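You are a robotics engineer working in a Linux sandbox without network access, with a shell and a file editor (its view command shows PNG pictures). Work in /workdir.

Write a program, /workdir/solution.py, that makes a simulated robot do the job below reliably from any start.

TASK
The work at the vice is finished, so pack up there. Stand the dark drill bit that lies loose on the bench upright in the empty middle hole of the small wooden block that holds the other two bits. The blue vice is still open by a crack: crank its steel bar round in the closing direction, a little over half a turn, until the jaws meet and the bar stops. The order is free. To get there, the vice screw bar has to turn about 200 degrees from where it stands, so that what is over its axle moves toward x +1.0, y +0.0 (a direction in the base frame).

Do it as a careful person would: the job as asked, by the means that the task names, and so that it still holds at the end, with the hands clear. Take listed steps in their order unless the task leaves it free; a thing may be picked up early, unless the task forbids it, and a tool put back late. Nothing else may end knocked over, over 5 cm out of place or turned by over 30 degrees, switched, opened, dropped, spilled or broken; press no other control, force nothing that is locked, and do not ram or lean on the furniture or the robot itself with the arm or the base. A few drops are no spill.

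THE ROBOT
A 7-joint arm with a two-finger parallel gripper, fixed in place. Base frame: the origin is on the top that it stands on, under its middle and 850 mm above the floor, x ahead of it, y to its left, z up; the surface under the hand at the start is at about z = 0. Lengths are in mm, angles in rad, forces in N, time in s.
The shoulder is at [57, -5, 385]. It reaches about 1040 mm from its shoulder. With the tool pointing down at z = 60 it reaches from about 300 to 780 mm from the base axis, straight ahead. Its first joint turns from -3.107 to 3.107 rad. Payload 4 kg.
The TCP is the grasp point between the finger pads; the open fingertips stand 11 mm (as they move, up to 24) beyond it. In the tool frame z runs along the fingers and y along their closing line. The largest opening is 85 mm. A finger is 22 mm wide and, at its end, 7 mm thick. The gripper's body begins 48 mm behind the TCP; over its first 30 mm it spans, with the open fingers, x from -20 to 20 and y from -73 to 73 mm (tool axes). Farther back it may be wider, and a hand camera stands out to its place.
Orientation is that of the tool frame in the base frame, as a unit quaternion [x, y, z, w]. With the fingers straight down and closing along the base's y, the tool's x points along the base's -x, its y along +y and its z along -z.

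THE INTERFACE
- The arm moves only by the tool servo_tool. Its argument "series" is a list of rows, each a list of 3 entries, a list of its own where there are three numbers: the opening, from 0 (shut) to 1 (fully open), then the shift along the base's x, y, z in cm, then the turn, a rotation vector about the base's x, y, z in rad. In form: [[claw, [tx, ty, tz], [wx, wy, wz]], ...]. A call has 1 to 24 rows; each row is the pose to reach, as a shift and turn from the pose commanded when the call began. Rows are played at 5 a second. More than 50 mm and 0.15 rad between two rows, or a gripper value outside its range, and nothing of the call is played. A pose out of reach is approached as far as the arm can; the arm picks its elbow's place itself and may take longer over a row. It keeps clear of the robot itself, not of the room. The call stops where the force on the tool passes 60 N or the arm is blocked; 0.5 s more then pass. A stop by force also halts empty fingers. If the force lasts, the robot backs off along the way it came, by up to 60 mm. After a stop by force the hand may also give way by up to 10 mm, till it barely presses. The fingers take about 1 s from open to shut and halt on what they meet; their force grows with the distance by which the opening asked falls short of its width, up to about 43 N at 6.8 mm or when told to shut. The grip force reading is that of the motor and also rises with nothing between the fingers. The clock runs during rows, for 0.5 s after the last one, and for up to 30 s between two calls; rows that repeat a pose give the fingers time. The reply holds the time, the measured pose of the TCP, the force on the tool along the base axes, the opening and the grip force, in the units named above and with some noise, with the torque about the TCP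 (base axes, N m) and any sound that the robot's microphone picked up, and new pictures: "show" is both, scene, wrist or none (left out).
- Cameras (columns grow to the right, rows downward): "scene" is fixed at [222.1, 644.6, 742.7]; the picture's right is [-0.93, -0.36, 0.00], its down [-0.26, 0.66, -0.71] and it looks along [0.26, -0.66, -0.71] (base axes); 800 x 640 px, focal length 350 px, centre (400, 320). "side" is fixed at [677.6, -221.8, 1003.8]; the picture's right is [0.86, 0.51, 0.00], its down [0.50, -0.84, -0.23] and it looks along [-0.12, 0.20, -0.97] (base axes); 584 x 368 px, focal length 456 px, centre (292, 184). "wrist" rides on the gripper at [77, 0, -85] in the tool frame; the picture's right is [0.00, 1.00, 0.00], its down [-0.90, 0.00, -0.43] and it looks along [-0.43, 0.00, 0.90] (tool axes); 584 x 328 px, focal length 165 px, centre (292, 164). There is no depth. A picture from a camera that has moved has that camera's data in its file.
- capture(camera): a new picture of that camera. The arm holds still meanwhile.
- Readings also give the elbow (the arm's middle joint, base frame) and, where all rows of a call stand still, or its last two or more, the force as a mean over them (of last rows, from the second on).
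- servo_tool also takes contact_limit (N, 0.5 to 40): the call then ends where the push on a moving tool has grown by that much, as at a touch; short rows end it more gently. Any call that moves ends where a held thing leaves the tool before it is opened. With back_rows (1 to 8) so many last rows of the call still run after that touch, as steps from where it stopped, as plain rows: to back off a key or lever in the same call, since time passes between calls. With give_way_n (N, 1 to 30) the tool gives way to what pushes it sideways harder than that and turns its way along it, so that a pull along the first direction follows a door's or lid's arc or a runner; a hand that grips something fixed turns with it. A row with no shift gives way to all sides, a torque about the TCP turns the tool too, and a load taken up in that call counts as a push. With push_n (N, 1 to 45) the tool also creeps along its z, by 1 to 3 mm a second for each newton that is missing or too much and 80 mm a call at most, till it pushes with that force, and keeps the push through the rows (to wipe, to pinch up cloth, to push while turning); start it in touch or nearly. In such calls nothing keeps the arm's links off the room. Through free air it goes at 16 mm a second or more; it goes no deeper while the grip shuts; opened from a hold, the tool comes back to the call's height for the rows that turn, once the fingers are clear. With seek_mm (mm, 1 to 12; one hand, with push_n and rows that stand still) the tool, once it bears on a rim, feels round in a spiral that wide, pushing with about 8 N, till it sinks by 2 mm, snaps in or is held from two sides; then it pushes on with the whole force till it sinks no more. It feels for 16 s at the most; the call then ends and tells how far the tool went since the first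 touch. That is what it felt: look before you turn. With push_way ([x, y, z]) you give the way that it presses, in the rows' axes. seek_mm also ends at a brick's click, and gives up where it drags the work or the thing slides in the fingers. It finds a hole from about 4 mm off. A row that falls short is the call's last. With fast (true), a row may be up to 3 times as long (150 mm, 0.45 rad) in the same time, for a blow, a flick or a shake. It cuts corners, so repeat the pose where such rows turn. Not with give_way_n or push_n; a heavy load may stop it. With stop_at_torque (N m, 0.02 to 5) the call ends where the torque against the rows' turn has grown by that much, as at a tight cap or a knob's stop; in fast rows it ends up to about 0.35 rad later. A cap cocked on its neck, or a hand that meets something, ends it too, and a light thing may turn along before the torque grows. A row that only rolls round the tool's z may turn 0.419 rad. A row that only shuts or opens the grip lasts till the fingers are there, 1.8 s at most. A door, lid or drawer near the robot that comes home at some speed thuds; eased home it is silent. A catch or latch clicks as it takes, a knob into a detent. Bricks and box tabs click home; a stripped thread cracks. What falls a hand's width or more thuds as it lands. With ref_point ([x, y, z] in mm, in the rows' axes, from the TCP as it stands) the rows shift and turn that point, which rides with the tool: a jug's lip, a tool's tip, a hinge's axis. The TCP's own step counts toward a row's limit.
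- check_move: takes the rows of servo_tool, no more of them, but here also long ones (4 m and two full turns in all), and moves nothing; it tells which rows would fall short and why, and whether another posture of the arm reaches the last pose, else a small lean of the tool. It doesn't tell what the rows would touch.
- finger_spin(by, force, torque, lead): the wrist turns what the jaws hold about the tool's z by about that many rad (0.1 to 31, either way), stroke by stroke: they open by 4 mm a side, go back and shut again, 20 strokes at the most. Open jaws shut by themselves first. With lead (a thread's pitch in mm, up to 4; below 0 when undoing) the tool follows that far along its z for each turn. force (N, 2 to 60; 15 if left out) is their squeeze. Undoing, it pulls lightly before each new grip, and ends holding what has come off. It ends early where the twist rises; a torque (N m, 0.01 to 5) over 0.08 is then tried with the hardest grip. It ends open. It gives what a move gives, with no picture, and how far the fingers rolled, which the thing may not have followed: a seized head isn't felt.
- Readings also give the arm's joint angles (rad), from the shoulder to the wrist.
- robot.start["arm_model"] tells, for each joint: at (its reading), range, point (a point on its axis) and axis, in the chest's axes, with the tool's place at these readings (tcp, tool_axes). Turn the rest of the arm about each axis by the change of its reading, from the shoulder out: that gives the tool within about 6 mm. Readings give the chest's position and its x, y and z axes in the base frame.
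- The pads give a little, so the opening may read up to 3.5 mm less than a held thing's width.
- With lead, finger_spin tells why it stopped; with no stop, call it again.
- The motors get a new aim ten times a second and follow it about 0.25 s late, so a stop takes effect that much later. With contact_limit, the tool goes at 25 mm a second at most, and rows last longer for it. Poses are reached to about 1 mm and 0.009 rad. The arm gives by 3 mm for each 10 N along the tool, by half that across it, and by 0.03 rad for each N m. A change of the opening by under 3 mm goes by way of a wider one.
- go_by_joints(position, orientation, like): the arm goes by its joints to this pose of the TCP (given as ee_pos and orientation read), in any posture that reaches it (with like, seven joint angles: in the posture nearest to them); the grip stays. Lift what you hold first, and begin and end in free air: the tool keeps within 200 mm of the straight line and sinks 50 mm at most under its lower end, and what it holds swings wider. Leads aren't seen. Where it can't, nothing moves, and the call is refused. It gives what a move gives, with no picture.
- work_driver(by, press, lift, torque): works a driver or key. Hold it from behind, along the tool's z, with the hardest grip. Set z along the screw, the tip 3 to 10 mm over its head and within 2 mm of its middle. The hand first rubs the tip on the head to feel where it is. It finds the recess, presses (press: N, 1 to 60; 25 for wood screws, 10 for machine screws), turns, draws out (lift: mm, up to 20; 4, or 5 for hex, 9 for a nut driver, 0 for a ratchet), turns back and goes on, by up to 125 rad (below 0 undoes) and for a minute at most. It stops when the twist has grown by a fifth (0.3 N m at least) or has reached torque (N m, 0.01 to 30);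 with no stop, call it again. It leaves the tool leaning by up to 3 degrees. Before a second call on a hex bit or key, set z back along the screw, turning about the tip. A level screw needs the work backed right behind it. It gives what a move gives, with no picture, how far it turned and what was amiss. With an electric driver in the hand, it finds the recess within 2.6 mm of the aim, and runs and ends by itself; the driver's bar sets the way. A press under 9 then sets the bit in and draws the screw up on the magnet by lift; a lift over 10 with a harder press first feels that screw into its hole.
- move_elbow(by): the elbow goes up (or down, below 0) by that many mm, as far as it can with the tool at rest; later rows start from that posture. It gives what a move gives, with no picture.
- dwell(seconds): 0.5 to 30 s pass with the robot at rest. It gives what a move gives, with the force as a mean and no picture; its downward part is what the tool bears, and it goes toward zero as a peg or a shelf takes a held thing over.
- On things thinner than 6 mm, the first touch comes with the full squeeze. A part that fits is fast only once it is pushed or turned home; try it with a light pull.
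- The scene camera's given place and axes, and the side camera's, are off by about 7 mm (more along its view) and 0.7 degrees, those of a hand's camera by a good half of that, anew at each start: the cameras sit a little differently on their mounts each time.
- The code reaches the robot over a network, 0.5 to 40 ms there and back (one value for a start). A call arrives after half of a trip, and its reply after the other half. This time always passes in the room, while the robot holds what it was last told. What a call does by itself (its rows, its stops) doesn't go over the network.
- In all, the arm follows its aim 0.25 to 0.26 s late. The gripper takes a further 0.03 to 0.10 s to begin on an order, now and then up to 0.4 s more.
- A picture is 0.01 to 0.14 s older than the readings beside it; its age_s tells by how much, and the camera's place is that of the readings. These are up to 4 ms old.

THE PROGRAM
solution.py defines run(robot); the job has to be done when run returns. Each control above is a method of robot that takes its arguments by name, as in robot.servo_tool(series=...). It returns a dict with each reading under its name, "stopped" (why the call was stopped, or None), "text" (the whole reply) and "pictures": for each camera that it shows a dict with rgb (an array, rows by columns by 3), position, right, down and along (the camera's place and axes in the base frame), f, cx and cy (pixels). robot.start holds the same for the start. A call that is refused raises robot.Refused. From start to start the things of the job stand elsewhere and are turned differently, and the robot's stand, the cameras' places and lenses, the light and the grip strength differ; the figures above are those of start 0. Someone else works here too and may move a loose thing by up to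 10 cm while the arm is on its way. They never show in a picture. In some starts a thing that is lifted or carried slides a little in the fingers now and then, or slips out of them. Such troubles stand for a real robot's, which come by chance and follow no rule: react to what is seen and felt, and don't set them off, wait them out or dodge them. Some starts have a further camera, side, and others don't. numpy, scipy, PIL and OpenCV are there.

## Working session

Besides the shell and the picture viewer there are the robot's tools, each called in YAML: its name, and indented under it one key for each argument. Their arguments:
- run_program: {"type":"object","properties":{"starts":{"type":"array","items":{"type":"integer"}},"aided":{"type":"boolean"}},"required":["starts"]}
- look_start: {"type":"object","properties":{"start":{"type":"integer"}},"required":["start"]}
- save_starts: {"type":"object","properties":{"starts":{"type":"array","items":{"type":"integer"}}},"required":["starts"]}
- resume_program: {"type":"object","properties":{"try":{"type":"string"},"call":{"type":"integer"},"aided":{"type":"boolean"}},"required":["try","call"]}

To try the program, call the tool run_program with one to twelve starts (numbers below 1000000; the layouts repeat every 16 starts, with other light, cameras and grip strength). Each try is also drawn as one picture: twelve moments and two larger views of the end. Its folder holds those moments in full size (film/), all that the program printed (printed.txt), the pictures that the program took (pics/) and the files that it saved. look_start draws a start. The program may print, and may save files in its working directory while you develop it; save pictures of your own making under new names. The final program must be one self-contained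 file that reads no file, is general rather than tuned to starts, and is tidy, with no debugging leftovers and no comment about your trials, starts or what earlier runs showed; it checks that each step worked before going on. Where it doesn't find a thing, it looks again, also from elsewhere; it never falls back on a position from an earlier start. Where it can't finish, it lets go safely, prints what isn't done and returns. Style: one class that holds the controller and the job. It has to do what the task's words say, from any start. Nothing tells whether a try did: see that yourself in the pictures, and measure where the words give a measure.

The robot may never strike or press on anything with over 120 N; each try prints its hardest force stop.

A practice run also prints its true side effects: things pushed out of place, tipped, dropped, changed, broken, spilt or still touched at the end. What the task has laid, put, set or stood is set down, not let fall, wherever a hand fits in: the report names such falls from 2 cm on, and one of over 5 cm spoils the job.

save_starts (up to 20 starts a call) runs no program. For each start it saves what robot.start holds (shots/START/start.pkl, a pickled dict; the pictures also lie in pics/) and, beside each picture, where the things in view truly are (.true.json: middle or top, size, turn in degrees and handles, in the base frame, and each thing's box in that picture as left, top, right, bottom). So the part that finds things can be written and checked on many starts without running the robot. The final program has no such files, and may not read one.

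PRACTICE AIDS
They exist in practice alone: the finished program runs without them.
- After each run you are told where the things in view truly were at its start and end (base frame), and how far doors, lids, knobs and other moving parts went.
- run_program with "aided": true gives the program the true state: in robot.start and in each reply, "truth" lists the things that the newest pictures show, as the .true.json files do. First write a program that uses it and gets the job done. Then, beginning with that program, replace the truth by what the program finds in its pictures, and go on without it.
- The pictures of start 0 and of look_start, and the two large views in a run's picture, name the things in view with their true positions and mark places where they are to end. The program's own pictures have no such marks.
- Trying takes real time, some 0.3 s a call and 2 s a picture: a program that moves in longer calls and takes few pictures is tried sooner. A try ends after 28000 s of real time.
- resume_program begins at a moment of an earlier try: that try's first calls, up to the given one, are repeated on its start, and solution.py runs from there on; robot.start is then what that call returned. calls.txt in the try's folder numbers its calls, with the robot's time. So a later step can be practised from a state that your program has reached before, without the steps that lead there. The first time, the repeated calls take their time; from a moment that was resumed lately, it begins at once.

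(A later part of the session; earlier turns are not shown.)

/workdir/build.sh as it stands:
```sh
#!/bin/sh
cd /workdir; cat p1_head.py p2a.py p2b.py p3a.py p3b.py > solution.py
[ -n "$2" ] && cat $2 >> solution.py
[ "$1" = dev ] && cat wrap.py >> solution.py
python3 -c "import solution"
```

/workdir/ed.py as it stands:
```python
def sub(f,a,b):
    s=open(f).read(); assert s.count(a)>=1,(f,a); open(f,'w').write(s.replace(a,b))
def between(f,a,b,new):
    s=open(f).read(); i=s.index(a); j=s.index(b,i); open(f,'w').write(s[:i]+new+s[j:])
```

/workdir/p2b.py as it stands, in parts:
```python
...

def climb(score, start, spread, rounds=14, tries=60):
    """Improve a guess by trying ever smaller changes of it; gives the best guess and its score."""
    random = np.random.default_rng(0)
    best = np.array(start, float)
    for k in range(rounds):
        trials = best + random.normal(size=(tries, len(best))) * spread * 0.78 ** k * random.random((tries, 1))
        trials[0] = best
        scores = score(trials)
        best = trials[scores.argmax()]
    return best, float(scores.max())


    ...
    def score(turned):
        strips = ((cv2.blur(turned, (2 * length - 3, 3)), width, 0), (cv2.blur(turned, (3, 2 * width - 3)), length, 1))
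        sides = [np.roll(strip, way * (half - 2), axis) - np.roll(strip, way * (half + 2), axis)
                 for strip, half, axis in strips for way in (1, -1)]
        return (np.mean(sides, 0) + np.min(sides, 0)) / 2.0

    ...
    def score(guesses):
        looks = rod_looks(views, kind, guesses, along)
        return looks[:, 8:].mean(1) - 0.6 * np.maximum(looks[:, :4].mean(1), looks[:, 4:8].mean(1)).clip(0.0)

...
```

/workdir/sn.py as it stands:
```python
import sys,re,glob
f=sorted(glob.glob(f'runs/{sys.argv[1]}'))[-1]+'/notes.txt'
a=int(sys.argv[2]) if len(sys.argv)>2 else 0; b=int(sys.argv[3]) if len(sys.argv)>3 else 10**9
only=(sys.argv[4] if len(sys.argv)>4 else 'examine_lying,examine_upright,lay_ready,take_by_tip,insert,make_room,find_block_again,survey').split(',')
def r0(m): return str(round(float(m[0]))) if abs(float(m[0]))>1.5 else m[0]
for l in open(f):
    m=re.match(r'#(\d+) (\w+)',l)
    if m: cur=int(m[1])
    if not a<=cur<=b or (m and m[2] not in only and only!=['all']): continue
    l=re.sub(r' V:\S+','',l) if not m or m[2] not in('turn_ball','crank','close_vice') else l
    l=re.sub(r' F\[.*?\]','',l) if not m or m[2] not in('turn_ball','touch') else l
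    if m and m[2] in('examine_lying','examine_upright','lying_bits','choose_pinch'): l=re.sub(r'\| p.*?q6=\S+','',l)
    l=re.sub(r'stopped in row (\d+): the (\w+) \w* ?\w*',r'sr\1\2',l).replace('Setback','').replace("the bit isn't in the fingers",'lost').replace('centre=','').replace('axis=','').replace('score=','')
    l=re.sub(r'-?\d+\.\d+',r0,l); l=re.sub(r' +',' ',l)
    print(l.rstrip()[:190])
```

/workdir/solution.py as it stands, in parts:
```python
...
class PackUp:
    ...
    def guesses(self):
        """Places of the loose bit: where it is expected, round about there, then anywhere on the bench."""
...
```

View /workdir/runs/023_start49/film.png

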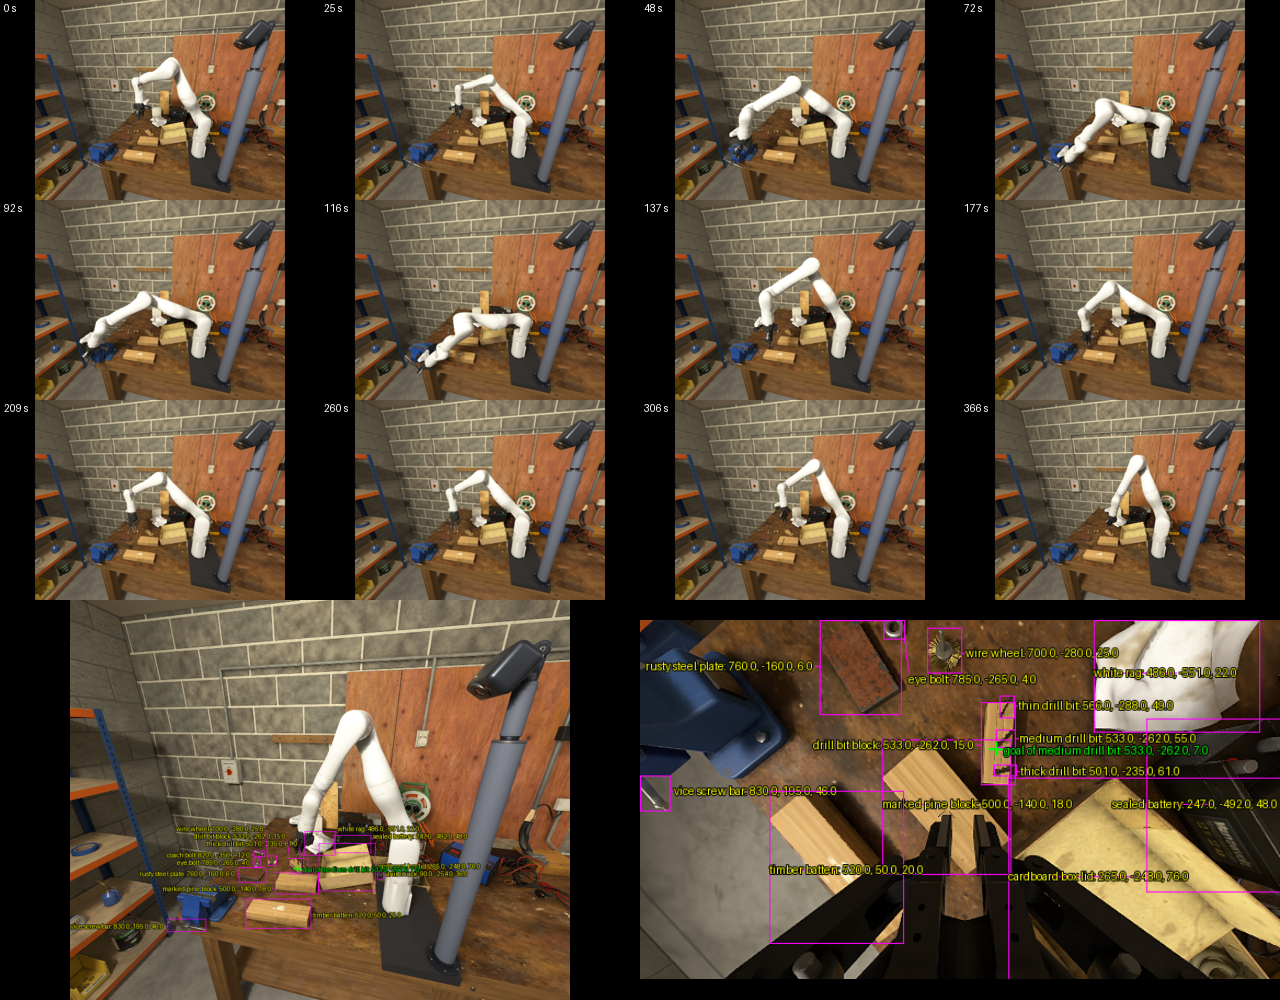

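```bash
cd /workdir; for s in 47 49; do echo == $s; python3 sn.py 023_start$s 110 400 examine_lying,examine_upright,lay_ready,take_by_tip,insert,make_room,survey,bring_to_block,aim_at_hole,probe,check_block | cut -c1-140; done
```

```text
== 47
#126 check_block False | p(555,-239,174,140,-19) g16 q6=0.3
#147 examine_lying {(652,-31,3) (-0.02,1.00,0.00) 0.80}
#158 lay_ready None | p(541,-86,90,95,-0.01) g16 q6=0.6
#169 check_block False | p(560,-236,166,140,-19) g16 q6=0.3
#190 examine_lying {(542,-99,34) (-0.06,1.00,0.00) 0.83}
#197 take_by_tip None | p(539,-58,45,94,-50) g6 q6=0.7
#199 bring_to_block !("lost") | p(541,-82,116,94,-15) g0.2 q6=0.6 sr7held
#199 insert !("lost") | p(541,-82,116,94,-15) g0.2 q6=0.6 sr7held
#210 check_block False | p(556,-238,181,140,-19) g16 q6=0.4
#247 examine_lying {(534,-81,32) (0.10,0.79,-0.61) 0.79}
#258 lay_ready None | p(540,-88,90,94,0.16) g16 q6=0.6
#268 check_block False | p(555,-236,181,140,-20) g16 q6=0.3
#290 examine_lying {(543,-106,35) (-0.10,0.99,0.00) 0.80}
#298 take_by_tip None | p(538,-62,44,96,-50) g5 q6=0.6
#305 bring_to_block (582,-334,45,60,40) | p(579,-338,135,59,40) g5 q6=1.3
#307 aim_at_hole (593,-339,30,60,40) | p(578,-341,120,60,41) g5 q6=1.3
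#309 probe False | p(590,-345,119,59,39) g5 q6=1.3 sr5force
#311 probe False | p(588,-344,120,60,40) g5 q6=1.3 sr4force
#314 probe True | p(588,-346,98,60,39) g5 q6=1.3 sr7force
#316 insert None | p(569,-380,144,60,39) g16 q6=1.4
#325 check_block True | p(552,-240,177,140,-19) g16 q6=0.4
== 49
#129 check_block False | p(489,-162,172,144,-19) g16 q6=0.2
#150 examine_lying {(652,-30,3) (-0.02,1.00,0.00) 0.83}
#157 lay_ready !("lost") | p(606,-46,80,92,-0.25) g0.0 q6=0.7 sr8held
#169 check_block False | p(493,-158,168,144,-19) g16 q6=0.2
#206 examine_lying {(650,-34,3) (-0.03,1.00,0.00) 0.83}
#214 lay_ready !("lost") | p(583,-62,80,93,-0.17) g0.0 q6=0.7 sr9held
#226 check_block False | p(482,-165,181,144,-20) g16 q6=0.2
#263 examine_lying {(644,-38,3) (-0.01,1.00,0.00) 0.78}
#274 lay_ready None | p(542,-89,91,94,-0.08) g16 q6=0.6
#285 check_block False | p(489,-156,167,144,-21) g16 q6=0.1
#307 examine_lying {(543,-102,35) (-0.09,1.00,0.00) 0.82}
#312 take_by_tip None | p(539,-61,45,95,-50) g5 q6=0.6
#320 bring_to_block (544,-266,45,61,40) | p(540,-272,134,61,39) g5 q6=1.1
#322 aim_at_hole (533,-261,30,61,37) | p(540,-272,118,61,39) g5 q6=1.1
#324 probe False | p(529,-266,119,61,37) g5 q6=1.0 sr4force
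#326 probe False | p(531,-268,119,61,37) g5 q6=1.0 sr3force
#329 probe True | p(531,-266,97,61,37) g5 q6=1.0 sr7force
#331 insert None | p(514,-298,145,61,37) g16 q6=1.1
#341 check_block True | p(486,-158,179,144,-20) g16 q6=0.1
```

```bash
cd /workdir && python3 - <<'E'
from ed import *
sub('p2b.py','''        trials = best + random.normal(size=(tries, len(best))) * spread * 0.78 ** k * random.random((tries, 1))
        trials[0] = best
        scores = score(trials)
        best = trials[scores.argmax()]''','''        guesses = best + random.normal(size=(count, len(best))) * spread * 0.78 ** k * random.random((count, 1))
        guesses[0] = best
        scores = score(guesses)
        best = guesses[scores.argmax()]''')
sub('p2b.py','rounds=14, tries=60','rounds=14, count=60')
E
grep -n "tries" p*.py | grep -v "^pv"; ./build.sh && cp solution.py keep_024.py; awk 'length>120' solution.py; grep -n "open(\|pickle\|truth\|note(\|print(" solution.py; grep -n "#" solution.py | grep -v -- "-----"; wc -l solution.py
```

```text
1238:                print(f"Trying again: {trouble}.")
1247:        print("The vice is shut." if shut else "Not done: the vice isn't shut.")
1248:        print("The bit stands in its hole." if stands else "Not done: the bit doesn't stand in its hole.")
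16:# The stretch of bench that is searched (middle and half sizes), and camera poses that cover it.
27:# The arm: its shoulder, and how far from that the wrist gets with some ease.
30:# The hand, in the tool frame: wrist, camera, fingertips, and where the pads hold the bit and the bar's ball.
39:# The things of the job.
49:# Past this angle over the hub the hand that holds a ball would meet the vice's jaw.
52:# The bit is laid over the offcut's edge so that the tilted hand can take it by the tip.
55:# The hole's play is less than the arm's, so the bit is tried at these offsets from it.
58:# How many seconds each part of the job is kept at.
416:# Kinds of rod: length, the half of it that a hub hides, where cuts across it are read, and how it may lie.
618:        self.heading = 180.0    # as last asked for, with its whole turns
622:        self.expected = None    # where the loose bit should be
623:        self.proof = 0.55       # how well a rod has to match it; less after a search in vain
624:        self.foot = None        # the shank's end in the tool frame, while the bit is held by its tip
625:        self.trail = []         # poses that the foot has passed since the bit was taken by its tip
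1252 solution.py
```

run_program:
  starts: [54,55,56,57,58,59,60,61,62,63,64,65]

```text
start 54: the program ran to its end; ended at 301 s after 237 calls; force stops 0; side effects: none; picture: runs/024_start54/film.png
truly, at the start (base frame, mm): medium drill bit middle [601.0, -28.0, 3.0], turned 180.0 degrees; bit block slot top [437.0, -287.0, 7.0], turned 157.0 degrees; vice screw bar middle [780.0, 198.0, 46.0], turned to 200.0 degrees (shut 0.0, open 200.0); timber batten middle [470.0, 50.0, 20.0], turned -178.0 degrees; vice jaw middle [780.0, 123.0, 70.0], slid to 3.3 (shut 0.0, open 80.0); marked pine block middle [450.0, -140.0, 18.0], turned -176.0 degrees
truly, at the end (base frame, mm): medium drill bit middle [437.0, -286.0, 55.0], turned -10.0 degrees; bit block slot top [437.0, -286.0, 7.0], turned 157.0 degrees; vice screw bar middle [780.0, 195.0, 46.0], turned to 0.0 degrees (shut 0.0, open 200.0); thick drill bit middle [399.0, -270.0, 61.0], turned 157.0 degrees; marked pine block middle [450.0, -140.0, 18.0], turned -176.0 degrees; thin drill bit middle [476.0, -303.0, 49.0], turned 157.0 degrees; drill bit block middle [437.0, -286.0, 15.0], turned 157.0 degrees; cardboard box lid middle [215.0, -248.0, 76.0], turned -175.0 degrees; timber batten middle [470.0, 50.0, 20.0], turned -178.0 degrees; wire wheel middle [650.0, -280.0, 25.0], turned 180.0 degrees; rusty steel plate middle [710.0, -160.0, 6.0], turned 175.0 degrees; eye bolt middle [735.0, -265.0, 4.0], turned -75.0 degrees; drill plug middle [42.0, -193.0, 21.0], turned 32.0 degrees; sealed battery middle [197.0, -492.0, 48.0], turned -179.0 degrees; drill chuck middle [40.0, -254.0, 36.0], turned to 0.0 degrees (shut 0.0, open 360.0); white rag middle [436.0,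 -551.0, 22.0], its own corners [[548.0, -547.0, 3.0], [453.0, -629.0, 4.0], [314.0, -619.0, 3.0], [401.0, -438.0, 3.0]], 31% lying open
truly, parts that move: vice screw bar turns from 0 (shut) to 200 (open) degrees: 200 at the start, 0 to 200 on the way, 0 at the end; vice jaw slides from 0 (shut) to 80 (open) mm: 3.3 at the start, 0 to 3.3 on the way, 0 at the end; drill chuck turns from 0 (shut) to 360 (open) degrees: 0 at the start, 0 to 0 on the way, 0 at the end
The vice is shut.
The bit stands in its hole.

start 55: the program ran to its end; ended at 360 s after 327 calls; force stops 0; side effects: none; picture: runs/024_start55/film.png
truly, at the start (base frame, mm): medium drill bit middle [601.0, -28.0, 3.0], turned 180.0 degrees; bit block slot top [612.0, -453.0, 7.0], turned -120.0 degrees; vice screw bar middle [780.0, 198.0, 46.0], turned to 200.0 degrees (shut 0.0, open 200.0); marked pine block middle [450.0, -140.0, 18.0], turned -176.0 degrees; wire wheel middle [650.0, -280.0, 25.0], turned 180.0 degrees; cardboard box lid middle [215.0, -248.0, 76.0], turned -175.0 degrees; thick drill bit middle [591.0, -490.0, 61.0], turned -120.0 degrees; rusty steel plate middle [710.0, -160.0, 6.0], turned 175.0 degrees; timber batten middle [470.0, 50.0, 20.0], turned -178.0 degrees; eye bolt middle [735.0, -265.0, 4.0], turned -75.0 degrees; drill bit block middle [612.0, -453.0, 15.0], turned -120.0 degrees
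truly, at the end (base frame, mm): medium drill bit middle [612.0, -453.0, 55.0], turned 108.0 degrees; bit block slot top [612.0, -453.0, 7.0], turned -120.0 degrees; vice screw bar middle [780.0, 195.0, 46.0], turned to -0.0 degrees (shut 0.0, open 200.0); thick drill bit middle [591.0, -489.0, 61.0], turned -119.0 degrees; drill bit block middle [612.0, -453.0, 15.0], turned -120.0 degrees; wire wheel middle [650.0, -280.0, 25.0], turned 180.0 degrees; coach bolt middle [770.0, -350.0, 12.0], turned -20.0 degrees; eye bolt middle [735.0, -265.0, 4.0], turned -75.0 degrees; rusty steel plate middle [710.0, -160.0, 6.0], turned 175.0 degrees; white rag middle [436.0, -551.0, 22.0], its own corners [[548.0, -547.0, 3.0], [453.0, -629.0, 4.0], [314.0, -619.0, 3.0], [401.0, -438.0, 3.0]], 31% lying open; marked pine block middle [450.0, -140.0, 18.0], turned -176.0 degrees; bolt middle [840.0, -260.0, 9.0], turned -152.0 degrees; polystyrene block middle [502.0, -704.0, 67.0], turned -157.0 degrees; cardboard box lid middle [215.0, -248.0, 76.0], turned -175.0 degrees; sealed battery middle [197.0, -492.0, 48.0], turned -179.0 degrees
truly, parts that move: vice screw bar turns from 0 (shut) to 200 (open) degrees: 200 at the start, -0 to 200.1 on the way, -0 at the end; vice jaw slides from 0 (shut) to 80 (open) mm: 3.3 at the start, 0 to 3.3 on the way, -0 at the end; drill chuck turns from 0 (shut) to 360 (open) degrees: 0 at the start, 0 to 0 on the way, 0 at the end
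Trying again: the bit isn't in the fingers.
The vice is shut.
The bit stands in its hole.

start 56: the program ran to its end; ended at 655 s after 562 calls; force stops 0; side effects: none; picture: runs/024_start56/film.png
truly, at the start (base frame, mm): medium drill bit middle [651.0, -28.0, 3.0], turned 180.0 degrees; bit block slot top [541.0, -292.0, 7.0], turned -170.0 degrees; vice screw bar middle [830.0, 198.0, 46.0], turned to 200.0 degrees (shut 0.0, open 200.0); timber batten middle [520.0, 50.0, 20.0], turned -178.0 degrees; marked pine block middle [500.0, -140.0, 18.0], turned -176.0 degrees; cardboard box lid middle [265.0, -248.0, 76.0], turned -175.0 degrees
truly, at the end (base frame, mm): medium drill bit middle [546.0, -307.0, 55.0], turned -89.0 degrees; bit block slot top [545.0, -307.0, 7.0], turned 179.0 degrees; vice screw bar middle [830.0, 195.0, 46.0], turned to -0.0 degrees (shut 0.0, open 200.0); thick drill bit middle [503.0, -306.0, 61.0], turned 179.0 degrees; marked pine block middle [500.0, -140.0, 18.0], turned -176.0 degrees; thin drill bit middle [588.0, -308.0, 49.0], turned 180.0 degrees; drill bit block middle [545.0, -307.0, 15.0], turned 179.0 degrees; cardboard box lid middle [265.0, -248.0, 76.0], turned -175.0 degrees; wire wheel middle [700.0, -280.0, 25.0], turned 180.0 degrees; timber batten middle [520.0, 50.0, 20.0], turned -178.0 degrees; rusty steel plate middle [760.0, -160.0, 6.0], turned 175.0 degrees; eye bolt middle [785.0, -265.0, 4.0], turned -75.0 degrees; white rag middle [486.0, -551.0, 22.0], its own corners [[598.0, -547.0, 3.0], [503.0, -629.0, 4.0], [364.0, -619.0, 3.0], [451.0, -438.0, 3.0]], 31% lying open; coach bolt middle [820.0, -350.0, 12.0], turned -20.0 degrees; sealed battery middle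 [247.0, -492.0, 48.0], turned -179.0 degrees; bolt middle [890.0, -260.0, 9.0], turned -152.0 degrees
truly, parts that move: vice screw bar turns from 0 (shut) to 200 (open) degrees: 200 at the start, -0 to 200 on the way, -0 at the end; vice jaw slides from 0 (shut) to 80 (open) mm: 3.3 at the start, 0 to 3.3 on the way, -0 at the end; drill chuck turns from 0 (shut) to 360 (open) degrees: 0 at the start, 0 to 0 on the way, 0 at the end; battery carry handle turns from 0 (shut) to 95 (open) degrees: -0 at the start, -0 to -0 on the way, -0 at the end
Trying again: the bit isn't in the fingers.
Trying again: the bit isn't in the fingers.
Trying again: the bit block isn't where it was seen.
The vice is shut.
The bit stands in its hole.

start 57: the program ran to its end; ended at 310 s after 250 calls; force stops 0; side effects: none; picture: runs/024_start57/film.png
truly, at the start (base frame, mm): medium drill bit middle [601.0, -28.0, 3.0], turned 180.0 degrees; bit block slot top [445.0, -325.0, 7.0], turned 163.0 degrees; vice screw bar middle [780.0, 198.0, 46.0], turned to 200.0 degrees (shut 0.0, open 200.0); thick drill bit middle [405.0, -313.0, 61.0], turned 163.0 degrees; cardboard box lid middle [215.0, -248.0, 76.0], turned -175.0 degrees; drill bit block middle [445.0, -325.0, 15.0], turned 163.0 degrees; marked pine block middle [450.0, -140.0, 18.0], turned -176.0 degrees; sealed battery middle [197.0, -492.0, 48.0], turned -179.0 degrees; drill chuck middle [40.0, -254.0, 36.0], turned to 0.0 degrees (shut 0.0, open 360.0); white rag middle [436.0, -551.0, 22.0], its own corners [[548.0, -547.0, 3.0], [453.0, -629.0, 4.0], [314.0, -619.0, 3.0], [401.0, -438.0, 3.0]], 31% lying open; long card packer middle [-17.0, -335.0, 21.0], turned -175.0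 degrees; mower battery middle [167.0, -625.0, 79.0], turned -179.0 degrees; grey drill cord middle [-51.0, -283.0, 57.0]; wire wheel middle [650.0, -280.0, 25.0], turned 180.0 degrees; cardboard drill box middle [-40.0, -269.0, 37.0], turned -175.0 degrees; cream charger black clamp lever middle [-5.0, -413.0, 7.0], turned to -0.0 degrees (shut 0.0, open 28.0)
truly, at the end (base frame, mm): medium drill bit middle [445.0, -324.0, 55.0], turned -14.0 degrees; bit block slot top [445.0, -325.0, 7.0], turned 163.0 degrees; vice screw bar middle [780.0, 195.0, 46.0], turned to -0.0 degrees (shut 0.0, open 200.0); thick drill bit middle [405.0, -312.0, 61.0], turned 163.0 degrees; marked pine block middle [450.0, -140.0, 18.0], turned -176.0 degrees; thin drill bit middle [485.0, -337.0, 49.0], turned 163.0 degrees; drill bit block middle [445.0, -325.0, 15.0], turned 163.0 degrees; cardboard box lid middle [215.0, -248.0, 76.0], turned -175.0 degrees; wire wheel middle [650.0, -280.0, 25.0], turned 180.0 degrees; timber batten middle [470.0, 50.0, 20.0], turned -178.0 degrees; rusty steel plate middle [710.0, -160.0, 6.0], turned 175.0 degrees; eye bolt middle [735.0, -265.0, 4.0], turned -75.0 degrees; white rag middle [436.0, -551.0, 22.0], its own corners [[548.0, -547.0, 3.0], [453.0, -629.0, 4.0], [314.0, -619.0, 3.0], [401.0, -438.0, 3.0]], 31% lying open; sealed battery middle [197.0, -492.0, 48.0], turned -179.0 degrees; drill chuck middle [40.0, -254.0, 36.0], turned to 0.0 degrees (shut 0.0, open 360.0); coach bolt middle [770.0, -350.0, 12.0], turned -20.0 degrees
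truly, parts that move: vice screw bar turns from 0 (shut) to 200 (open) degrees: 200 at the start, -0 to 200 on the way, -0 at the end; drill chuck turns from 0 (shut) to 360 (open) degrees: 0 at the start, 0 to 0 on the way, 0 at the end; cream charger black clamp lever turns from 0 (shut) to 28 (open) degrees: -0 at the start, -0 to -0 on the way, -0 at the end; vice jaw slides from 0 (shut) to 80 (open) mm: 3.3 at the start, 0 to 3.3 on the way, 0 at the end
The vice is shut.
The bit stands in its hole.

start 58: the program ran to its end; ended at 436 s after 421 calls; force stops 0; side effects: none; picture: runs/024_start58/film.png
truly, at the start (base frame, mm): medium drill bit middle [651.0, -28.0, 3.0], turned 180.0 degrees; bit block slot top [531.0, -310.0, 7.0], turned -94.0 degrees; vice screw bar middle [830.0, 198.0, 46.0], turned to 200.0 degrees (shut 0.0, open 200.0); thick drill bit middle [528.0, -352.0, 61.0], turned -94.0 degrees; drill bit block middle [531.0, -310.0, 15.0], turned -94.0 degrees; marked pine block middle [500.0, -140.0, 18.0], turned -176.0 degrees; wire wheel middle [700.0, -280.0, 25.0], turned 180.0 degrees; cardboard box lid middle [265.0, -248.0, 76.0], turned -175.0 degrees; eye bolt middle [785.0, -265.0, 4.0], turned -75.0 degrees; rusty steel plate middle [760.0, -160.0, 6.0], turned 175.0 degrees; white rag middle [486.0, -551.0, 22.0], its own corners [[598.0, -547.0, 3.0], [503.0, -629.0, 4.0], [364.0, -619.0, 3.0], [451.0, -438.0, 3.0]], 31% lying open; coach bolt middle [820.0, -350.0, 12.0], turned -20.0 degrees; timber batten middle [520.0, 50.0, 20.0], turned -178.0 degrees; sealed battery middle [247.0, -492.0, 48.0], turned -179.0 degrees; bolt middle [890.0, -260.0, 9.0], turned -152.0 degrees
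truly, at the end (base frame, mm): medium drill bit middle [531.0, -307.0, 55.0], turned -131.0 degrees; bit block slot top [531.0, -308.0, 7.0], turned -94.0 degrees; vice screw bar middle [830.0, 195.0, 46.0], turned to -0.0 degrees (shut 0.0, open 200.0); marked pine block middle [497.0, -141.0, 18.0], turned -176.0 degrees; thick drill bit middle [528.0, -350.0, 61.0], turned -94.0 degrees; drill bit block middle [531.0, -308.0, 15.0], turned -94.0 degrees; cardboard box lid middle [265.0, -248.0, 76.0], turned -175.0 degrees; wire wheel middle [700.0, -280.0, 25.0], turned 180.0 degrees; timber batten middle [520.0, 50.0, 20.0], turned -178.0 degrees; rusty steel plate middle [760.0, -160.0, 6.0], turned 175.0 degrees; eye bolt middle [785.0, -265.0, 4.0], turned -75.0 degrees; white rag middle [486.0, -551.0, 22.0], its own corners [[598.0, -547.0, 3.0], [503.0, -629.0, 4.0], [364.0, -619.0, 3.0], [451.0, -438.0, 3.0]], 31% lying open; coach bolt middle [820.0, -350.0, 12.0], turned -20.0 degrees; sealed battery middle [247.0, -492.0, 48.0], turned -179.0 degrees; drill plug middle [92.0, -193.0, 21.0], turned 32.0 degrees; drill chuck middle [90.0, -254.0, 36.0], turned to 0.0 degrees (shut 0.0, open 360.0)
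truly, parts that move: vice screw bar turns from 0 (shut) to 200 (open) degrees: 200 at the start, -0 to 200.1 on the way, -0 at the end; vice jaw slides from 0 (shut) to 80 (open) mm: 3.3 at the start, 0 to 3.3 on the way, -0 at the end; drill chuck turns from 0 (shut) to 360 (open) degrees: 0 at the start, 0 to 0 on the way, 0 at the end
Trying again: the bit isn't in the fingers.
Trying again: the bit isn't in the fingers.
Trying again: the bit isn't in the fingers.
The vice is shut.
The bit stands in its hole.

start 59: the program ran to its end; ended at 262 s after 221 calls; force stops 0; side effects: none; picture: runs/024_start59/film.png
truly, at the start (base frame, mm): medium drill bit middle [651.0, -28.0, 3.0], turned 180.0 degrees; bit block slot top [670.0, -414.0, 7.0], turned -67.0 degrees; vice screw bar middle [830.0, 198.0, 46.0], turned to 200.0 degrees (shut 0.0, open 200.0); marked pine block middle [500.0, -140.0, 18.0], turned -176.0 degrees; timber batten middle [520.0, 50.0, 20.0], turned -178.0 degrees; rusty steel plate middle [760.0, -160.0, 6.0], turned 175.0 degrees; wire wheel middle [700.0, -280.0, 25.0], turned 180.0 degrees; cardboard box lid middle [265.0, -248.0, 76.0], turned -175.0 degrees; thin drill bit middle [653.0, -376.0, 49.0], turned -67.0 degrees; eye bolt middle [785.0, -265.0, 4.0], turned -75.0 degrees; vice jaw middle [830.0, 123.0, 70.0], slid to 3.3 (shut 0.0, open 80.0); drill bit block middle [670.0, -414.0, 15.0], turned -67.0 degrees; thick drill bit middle [686.0, -453.0, 61.0], turned -67.0 degrees
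truly, at the end (base frame, mm): medium drill bit middle [670.0, -414.0, 55.0], turned 126.0 degrees; bit block slot top [670.0, -414.0, 7.0], turned -67.0 degrees; vice screw bar middle [830.0, 195.0, 46.0], turned to -0.0 degrees (shut 0.0, open 200.0); thin drill bit middle [654.0, -376.0, 49.0], turned -67.0 degrees; thick drill bit middle [686.0, -453.0, 61.0], turned -67.0 degrees; wire wheel middle [700.0, -280.0, 25.0], turned 180.0 degrees; drill bit block middle [670.0, -414.0, 15.0], turned -67.0 degrees; eye bolt middle [785.0, -265.0, 4.0], turned -75.0 degrees; coach bolt middle [820.0, -350.0, 12.0], turned -20.0 degrees; rusty steel plate middle [760.0, -160.0, 6.0], turned 175.0 degrees; marked pine block middle [500.0, -140.0, 18.0], turned -176.0 degrees; bolt middle [890.0, -260.0, 9.0], turned -152.0 degrees; white rag middle [486.0, -551.0, 22.0], its own corners [[598.0, -547.0, 3.0], [503.0, -629.0, 4.0], [364.0, -619.0, 3.0], [451.0, -438.0, 3.0]], 31% lying open; cardboard box lid middle [265.0, -248.0, 76.0], turned -175.0 degrees; timber batten middle [520.0, 50.0, 20.0], turned -178.0 degrees; polystyrene block middle [552.0, -704.0, 67.0], turned -157.0 degrees
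truly, parts that move: vice screw bar turns from 0 (shut) to 200 (open) degrees: 200 at the start, -0 to 200 on the way, -0 at the end; vice jaw slides from 0 (shut) to 80 (open) mm: 3.3 at the start, 0 to 3.3 on the way, -0 at the end; drill chuck turns from 0 (shut) to 360 (open) degrees: 0 at the start, 0 to 0 on the way, 0 at the end
The vice is shut.
The bit stands in its hole.

start 60: the program ran to its end; ended at 278 s after 242 calls; force stops 0; side effects: none; picture: runs/024_start60/film.png
truly, at the start (base frame, mm): medium drill bit middle [651.0, -28.0, 3.0], turned 180.0 degrees; bit block slot top [484.0, -303.0, 7.0], turned 1.0 degrees; vice screw bar middle [830.0, 198.0, 46.0], turned to 200.0 degrees (shut 0.0, open 200.0); cardboard box lid middle [265.0, -248.0, 76.0], turned -175.0 degrees; thick drill bit middle [526.0, -303.0, 61.0], turned 1.0 degrees; drill bit block middle [484.0, -303.0, 15.0], turned 1.0 degrees; sealed battery middle [247.0, -492.0, 48.0], turned -179.0 degrees; marked pine block middle [500.0, -140.0, 18.0], turned -176.0 degrees; drill chuck middle [90.0, -254.0, 36.0], turned to 0.0 degrees (shut 0.0, open 360.0); white rag middle [486.0, -551.0, 22.0], its own corners [[598.0, -547.0, 3.0], [503.0, -629.0, 4.0], [364.0, -619.0, 3.0], [451.0, -438.0, 3.0]], 31% lying open; long card packer middle [33.0, -335.0, 21.0], turned -175.0 degrees; grey drill cord middle [-1.0, -283.0, 57.0]; mower battery middle [217.0, -625.0, 79.0], turned -179.0 degrees; cardboard drill box middle [10.0, -269.0, 37.0], turned -175.0 degrees
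truly, at the end (base frame, mm): medium drill bit middle [482.0, -302.0, 55.0], turned -155.0 degrees; bit block slot top [483.0, -302.0, 7.0], turned 0.0 degrees; vice screw bar middle [830.0, 195.0, 46.0], turned to -0.0 degrees (shut 0.0, open 200.0); thin drill bit middle [441.0, -303.0, 49.0], turned 0.0 degrees; thick drill bit middle [525.0, -302.0, 61.0], turned 0.0 degrees; marked pine block middle [500.0, -140.0, 18.0], turned -176.0 degrees; drill bit block middle [483.0, -302.0, 15.0], turned 0.0 degrees; cardboard box lid middle [265.0, -248.0, 76.0], turned -175.0 degrees; timber batten middle [520.0, 50.0, 20.0], turned -178.0 degrees; wire wheel middle [700.0, -280.0, 25.0], turned 180.0 degrees; rusty steel plate middle [760.0, -160.0, 6.0], turned 175.0 degrees; sealed battery middle [247.0, -492.0, 48.0], turned -179.0 degrees; eye bolt middle [785.0, -265.0, 4.0], turned -75.0 degrees; white rag middle [486.0, -551.0, 22.0], its own corners [[598.0, -547.0, 3.0], [503.0, -629.0, 4.0], [364.0, -619.0, 3.0], [451.0, -438.0, 3.0]], 31% lying open; drill chuck middle [90.0, -254.0, 36.0], turned to 0.0 degrees (shut 0.0, open 360.0); coach bolt middle [820.0, -350.0, 12.0], turned -20.0 degrees
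truly, parts that move: vice screw bar turns from 0 (shut) to 200 (open) degrees: 200 at the start, 0 to 200 on the way, -0 at the end; drill chuck turns from 0 (shut) to 360 (open) degrees: 0 at the start, 0 to 0 on the way, 0 at the end; vice jaw slides from 0 (shut) to 80 (open) mm: 3.3 at the start, 0 to 3.3 on the way, -0 at the end; cream charger black clamp lever turns from 0 (shut) to 28 (open) degrees: -0 at the start, -0 to -0 on the way, -0 at the end
The vice is shut.
The bit stands in its hole.

start 61: the program ran to its end; ended at 298 s after 238 calls; force stops 0; side effects: none; picture: runs/024_start61/film.png
truly, at the start (base frame, mm): medium drill bit middle [601.0, -28.0, 3.0], turned 180.0 degrees; bit block slot top [478.0, -276.0, 7.0], turned -83.0 degrees; vice screw bar middle [780.0, 198.0, 46.0], turned to 200.0 degrees (shut 0.0, open 200.0); timber batten middle [470.0, 50.0, 20.0], turned -178.0 degrees
truly, at the end (base frame, mm): medium drill bit middle [478.0, -276.0, 55.0], turned -41.0 degrees; bit block slot top [478.0, -276.0, 7.0], turned -83.0 degrees; vice screw bar middle [780.0, 195.0, 46.0], turned to -0.0 degrees (shut 0.0, open 200.0); marked pine block middle [450.0, -140.0, 18.0], turned -176.0 degrees; thick drill bit middle [483.0, -317.0, 61.0], turned -83.0 degrees; drill bit block middle [478.0, -276.0, 15.0], turned -83.0 degrees; cardboard box lid middle [215.0, -248.0, 76.0], turned -175.0 degrees; timber batten middle [470.0, 50.0, 20.0], turned -178.0 degrees; wire wheel middle [650.0, -280.0, 25.0], turned 180.0 degrees; rusty steel plate middle [710.0, -160.0, 6.0], turned 175.0 degrees; eye bolt middle [735.0, -265.0, 4.0], turned -75.0 degrees; coach bolt middle [770.0, -350.0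, 12.0], turned -20.0 degrees; white rag middle [436.0, -551.0, 22.0], its own corners [[548.0, -547.0, 3.0], [453.0, -629.0, 4.0], [314.0, -619.0, 3.0], [401.0, -438.0, 3.0]], 31% lying open; sealed battery middle [197.0, -492.0, 48.0], turned -179.0 degrees; drill plug middle [42.0, -193.0, 21.0], turned 32.0 degrees; drill chuck middle [40.0, -254.0, 36.0], turned to 0.0 degrees (shut 0.0, open 360.0)
truly, parts that move: vice screw bar turns from 0 (shut) to 200 (open) degrees: 200 at the start, -0 to 200 on the way, -0 at the end; vice jaw slides from 0 (shut) to 80 (open) mm: 3.3 at the start, 0 to 3.3 on the way, 0 at the end; drill chuck turns from 0 (shut) to 360 (open) degrees: 0 at the start, 0 to 0 on the way, 0 at the end
The vice is shut.
The bit stands in its hole.

start 62: the program ran to its end; ended at 497 s after 473 calls; force stops 0; side effects: none; picture: runs/024_start62/film.png
truly, at the start (base frame, mm): medium drill bit middle [601.0, -28.0, 3.0], turned 180.0 degrees; bit block slot top [475.0, -353.0, 7.0], turned 155.0 degrees; vice screw bar middle [780.0, 198.0, 46.0], turned to 200.0 degrees (shut 0.0, open 200.0); timber batten middle [470.0, 50.0, 20.0], turned -178.0 degrees; marked pine block middle [450.0, -140.0, 18.0], turned -176.0 degrees; vice jaw middle [780.0, 123.0, 70.0], slid to 3.3 (shut 0.0, open 80.0); rusty steel plate middle [710.0, -160.0, 6.0], turned 175.0 degrees; wire wheel middle [650.0, -280.0, 25.0], turned 180.0 degrees; thick drill bit middle [437.0, -335.0, 61.0], turned 155.0 degrees
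truly, at the end (base frame, mm): medium drill bit middle [476.0, -353.0, 55.0], turned -147.0 degrees; bit block slot top [475.0, -353.0, 7.0], turned 155.0 degrees; vice screw bar middle [780.0, 195.0, 46.0], turned to -0.0 degrees (shut 0.0, open 200.0); thick drill bit middle [437.0, -335.0, 61.0], turned 155.0 degrees; thin drill bit middle [514.0, -371.0, 49.0], turned 155.0 degrees; marked pine block middle [450.0, -140.0, 18.0], turned -176.0 degrees; drill bit block middle [475.0, -353.0, 15.0], turned 155.0 degrees; cardboard box lid middle [215.0, -248.0, 76.0], turned -175.0 degrees; wire wheel middle [650.0, -280.0, 25.0], turned 180.0 degrees; rusty steel plate middle [710.0, -160.0, 6.0], turned 175.0 degrees; eye bolt middle [735.0, -265.0, 4.0], turned -75.0 degrees; white rag middle [436.0, -551.0, 22.0], its own corners [[548.0, -547.0, 3.0], [453.0, -629.0, 4.0], [314.0, -619.0, 3.0], [401.0, -438.0, 3.0]], 31% lying open; timber batten middle [470.0, 50.0, 20.0], turned -178.0 degrees; coach bolt middle [770.0, -350.0, 12.0], turned -20.0 degrees; sealed battery middle [197.0, -492.0, 48.0], turned -179.0 degrees; bolt middle [840.0, -260.0, 9.0], turned -152.0 degrees
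truly, parts that move: vice screw bar turns from 0 (shut) to 200 (open) degrees: 200 at the start, -0 to 200 on the way, -0 at the end; vice jaw slides from 0 (shut) to 80 (open) mm: 3.3 at the start, 0 to 3.3 on the way, -0 at the end; drill chuck turns from 0 (shut) to 360 (open) degrees: 0 at the start, 0 to 0 on the way, 0 at the end; cream charger black clamp lever turns from 0 (shut) to 28 (open) degrees: -0 at the start, -0 to -0 on the way, -0 at the end
Trying again: the bit isn't in the fingers.
Trying again: the bit isn't in the fingers.
Trying again: the bit isn't in the fingers.
The vice is shut.
The bit stands in its hole.

start 63: the program ran to its end; ended at 264 s after 234 calls; force stops 0; side effects: none; picture: runs/024_start63/film.png
truly, at the start (base frame, mm): medium drill bit middle [651.0, -28.0, 3.0], turned 180.0 degrees; bit block slot top [592.0, -340.0, 7.0], turned 19.0 degrees; vice screw bar middle [830.0, 198.0, 46.0], turned to 200.0 degrees (shut 0.0, open 200.0); thin drill bit middle [552.0, -354.0, 49.0], turned 19.0 degrees; thick drill bit middle [632.0, -326.0, 61.0], turned 19.0 degrees; cardboard box lid middle [265.0, -248.0, 76.0], turned -175.0 degrees; drill bit block middle [592.0, -340.0, 15.0], turned 19.0 degrees; marked pine block middle [500.0, -140.0, 18.0], turned -176.0 degrees; white rag middle [486.0, -551.0, 22.0], its own corners [[598.0, -547.0, 3.0], [503.0, -629.0, 4.0], [364.0, -618.0, 3.0], [451.0, -438.0, 3.0]], 31% lying open; wire wheel middle [700.0, -280.0, 25.0], turned -180.0 degrees; sealed battery middle [247.0, -492.0, 48.0], turned -179.0 degrees; eye bolt middle [785.0, -265.0, 4.0], turned -75.0 degrees; rusty steel plate middle [760.0, -160.0, 6.0], turned 175.0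 degrees; timber batten middle [520.0, 50.0, 20.0], turned -178.0 degrees; drill chuck middle [90.0, -254.0, 36.0], turned to 0.0 degrees (shut 0.0, open 360.0); card scrap middle [139.0, -155.0, 2.0], turned -160.0 degrees
truly, at the end (base frame, mm): medium drill bit middle [593.0, -341.0, 55.0], turned 172.0 degrees; bit block slot top [593.0, -341.0, 7.0], turned 20.0 degrees; vice screw bar middle [830.0, 195.0, 46.0], turned to 0.0 degrees (shut 0.0, open 200.0); thick drill bit middle [632.0, -327.0, 61.0], turned 20.0 degrees; thin drill bit middle [553.0, -355.0, 49.0], turned 20.0 degrees; marked pine block middle [500.0, -140.0, 18.0], turned -176.0 degrees; drill bit block middle [593.0, -341.0, 15.0], turned 20.0 degrees; wire wheel middle [700.0, -280.0, 25.0], turned -180.0 degrees; rusty steel plate middle [760.0, -160.0, 6.0], turned 175.0 degrees; eye bolt middle [785.0, -265.0, 4.0], turned -75.0 degrees; cardboard box lid middle [265.0, -248.0, 76.0], turned -175.0 degrees; timber batten middle [520.0, 50.0, 20.0], turned -178.0 degrees; coach bolt middle [820.0, -350.0, 12.0], turned -20.0 degrees; white rag middle [486.0, -551.0, 22.0], its own corners [[598.0, -547.0, 3.0], [503.0, -629.0, 4.0], [364.0, -618.0, 3.0], [451.0, -438.0, 3.0]], 31% lying open; bolt middle [890.0, -260.0, 9.0], turned -152.0 degrees; sealed battery middle [247.0, -492.0, 48.0], turned -179.0 degrees
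truly, parts that move: vice screw bar turns from 0 (shut) to 200 (open) degrees: 200 at the start, -0 to 200 on the way, 0 at the end; drill chuck turns from 0 (shut) to 360 (open) degrees: 0 at the start, 0 to 0 on the way, 0 at the end; vice jaw slides from 0 (shut) to 80 (open) mm: 3.3 at the start, -0 to 3.3 on the way, 0 at the end
The vice is shut.
The bit stands in its hole.

start 64: the program ran to its end; ended at 478 s after 488 calls; force stops 0; side effects: none; picture: runs/024_start64/film.png
truly, at the start (base frame, mm): medium drill bit middle [651.0, -28.0, 3.0], turned 180.0 degrees; bit block slot top [574.0, -346.0, 7.0], turned 117.0 degrees; vice screw bar middle [830.0, 198.0, 46.0], turned to 200.0 degrees (shut 0.0, open 200.0); marked pine block middle [500.0, -140.0, 18.0], turned -176.0 degrees; thick drill bit middle [555.0, -309.0, 61.0], turned 117.0 degrees; timber batten middle [520.0, 50.0, 20.0], turned -178.0 degrees; rusty steel plate middle [760.0, -160.0, 6.0], turned 175.0 degrees; wire wheel middle [700.0, -280.0, 25.0], turned 180.0 degrees; drill bit block middle [574.0, -346.0, 15.0], turned 117.0 degrees; thin drill bit middle [593.0, -384.0, 49.0], turned 117.0 degrees; eye bolt middle [785.0, -265.0, 4.0], turned -75.0 degrees; cardboard box lid middle [265.0, -248.0, 76.0], turned -175.0 degrees; vice jaw middle [830.0, 123.0, 70.0], slid to 3.3 (shut 0.0, open 80.0); coach bolt middle [820.0, -350.0, 12.0], turned -20.0 degrees; bolt middle [890.0, -260.0, 9.0], turned -152.0 degrees
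truly, at the end (base frame, mm): medium drill bit middle [574.0, -345.0, 55.0], turned 70.0 degrees; bit block slot top [574.0, -346.0, 7.0], turned 117.0 degrees; vice screw bar middle [830.0, 195.0, 46.0], turned to -0.0 degrees (shut 0.0, open 200.0); thick drill bit middle [555.0, -308.0, 61.0], turned 117.0 degrees; thin drill bit middle [593.0, -383.0, 49.0], turned 117.0 degrees; drill bit block middle [574.0, -346.0, 15.0], turned 117.0 degrees; marked pine block middle [481.0, -137.0, 18.0], turned -178.0 degrees; wire wheel middle [700.0, -280.0, 25.0], turned 180.0 degrees; rusty steel plate middle [760.0, -160.0, 6.0], turned 175.0 degrees; eye bolt middle [785.0, -265.0, 4.0], turned -75.0 degrees; cardboard box lid middle [265.0, -248.0, 76.0], turned -175.0 degrees; timber batten middle [520.0, 50.0, 20.0], turned -178.0 degrees; coach bolt middle [820.0, -350.0, 12.0], turned -20.0 degrees; white rag middle [486.0, -551.0, 22.0], its own corners [[598.0, -547.0, 3.0], [503.0, -629.0, 4.0], [364.0, -619.0, 3.0], [451.0, -438.0, 3.0]], 31% lying open; bolt middle [890.0, -260.0, 9.0], turned -152.0 degrees; sealed battery middle [247.0, -492.0, 48.0], turned -179.0 degrees
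truly, parts that move: vice screw bar turns from 0 (shut) to 200 (open) degrees: 200 at the start, -0 to 200 on the way, -0 at the end; vice jaw slides from 0 (shut) to 80 (open) mm: 3.3 at the start, 0 to 3.3 on the way, -0 at the end; drill chuck turns from 0 (shut) to 360 (open) degrees: 0 at the start, 0 to 0 on the way, 0 at the end
Trying again: the bit isn't in the fingers.
Trying again: the bit isn't in the fingers.
Trying again: there was no room for the fingers round the bit.
Trying again: the bit isn't in the fingers.
Trying again: there was no room for the fingers round the bit.
The vice is shut.
The bit stands in its hole.

start 65: the program ran to its end; ended at 485 s after 453 calls; force stops 0; side effects: none; picture: runs/024_start65/film.png
truly, at the start (base frame, mm): medium drill bit middle [651.0, -28.0, 3.0], turned 180.0 degrees; bit block slot top [533.0, -261.0, 7.0], turned 141.0 degrees; vice screw bar middle [830.0, 198.0, 46.0], turned to 200.0 degrees (shut 0.0, open 200.0); timber batten middle [520.0, 50.0, 20.0], turned -178.0 degrees; marked pine block middle [500.0, -140.0, 18.0], turned -176.0 degrees; thick drill bit middle [500.0, -235.0, 61.0], turned 141.0 degrees; thin drill bit middle [566.0, -288.0, 49.0], turned 141.0 degrees; drill bit block middle [533.0, -261.0, 15.0], turned 141.0 degrees; rusty steel plate middle [760.0, -160.0, 6.0], turned 175.0 degrees; vice jaw middle [830.0, 123.0, 70.0], slid to 3.3 (shut 0.0, open 80.0); wire wheel middle [700.0, -280.0, 25.0], turned 180.0 degrees; cardboard box lid middle [265.0, -248.0, 76.0], turned -175.0 degrees; eye bolt middle [785.0, -265.0, 4.0], turned -75.0 degrees
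truly, at the end (base frame, mm): medium drill bit middle [534.0, -263.0, 55.0], turned 174.0 degrees; bit block slot top [534.0, -263.0, 7.0], turned 141.0 degrees; vice screw bar middle [830.0, 195.0, 46.0], turned to 0.0 degrees (shut 0.0, open 200.0); thick drill bit middle [501.0, -236.0, 61.0], turned 141.0 degrees; marked pine block middle [500.0, -140.0, 18.0], turned -176.0 degrees; thin drill bit middle [566.0, -289.0, 49.0], turned 141.0 degrees; drill bit block middle [534.0, -263.0, 15.0], turned 141.0 degrees; cardboard box lid middle [265.0, -248.0, 76.0], turned -175.0 degrees; timber batten middle [520.0, 50.0, 20.0], turned -178.0 degrees; wire wheel middle [700.0, -280.0, 25.0], turned 180.0 degrees; rusty steel plate middle [760.0, -160.0, 6.0], turned 175.0 degrees; eye bolt middle [785.0, -265.0, 4.0], turned -75.0 degrees; coach bolt middle [820.0, -350.0, 12.0], turned -20.0 degrees; white rag middle [486.0, -551.0, 22.0], its own corners [[598.0, -547.0, 3.0], [503.0, -629.0, 4.0], [364.0, -619.0, 3.0], [451.0, -438.0, 3.0]], 31% lying open; sealed battery middle [247.0, -492.0, 48.0], turned -179.0 degrees; drill chuck middle [90.0, -254.0, 36.0], turned to 0.0 degrees (shut 0.0, open 360.0)
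truly, parts that move: vice screw bar turns from 0 (shut) to 200 (open) degrees: 200 at the start, -0 to 200 on the way, 0 at the end; vice jaw slides from 0 (shut) to 80 (open) mm: 3.3 at the start, 0 to 3.3 on the way, 0 at the end; drill chuck turns from 0 (shut) to 360 (open) degrees: 0 at the start, 0 to 0 on the way, 0 at the end
Trying again: the bit isn't in the fingers.
Trying again: the bit isn't in the fingers.
The vice is shut.
The bit stands in its hole.
```

```bash
cd /workdir; ls runs/024_start56 runs/024_start56/pics | head -30; head -5 runs/024_start56/calls.txt | cut -c1-260; for s in 55 56 58 62 64 65; do echo == $s; grep -i "held\|thud\|sound" runs/024_start$s/calls.txt | cut -c1-220; done
```

```text
runs/024_start56:
calls.txt
film
film.png
pics
printed.txt
solution.py

runs/024_start56/pics:
000_scene.json
000_scene.png
000_side.json
000_side.png
000_wrist.json
000_wrist.png
005_wrist.json
005_wrist.png
007_wrist.json
007_wrist.png
010_wrist.json
010_wrist.png
012_wrist.json
012_wrist.png
015_wrist.json
015_wrist.png
018_wrist.json
018_wrist.png
020_wrist.json
020_wrist.png
023_wrist.json
1 0.9 s servo_tool
2 11.3 s go_by_joints
3 12.0 s servo_tool
4 12.7 s servo_tool
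5 14.8 s servo_tool
== 55
== 56
== 58
== 62
== 64
== 65
```

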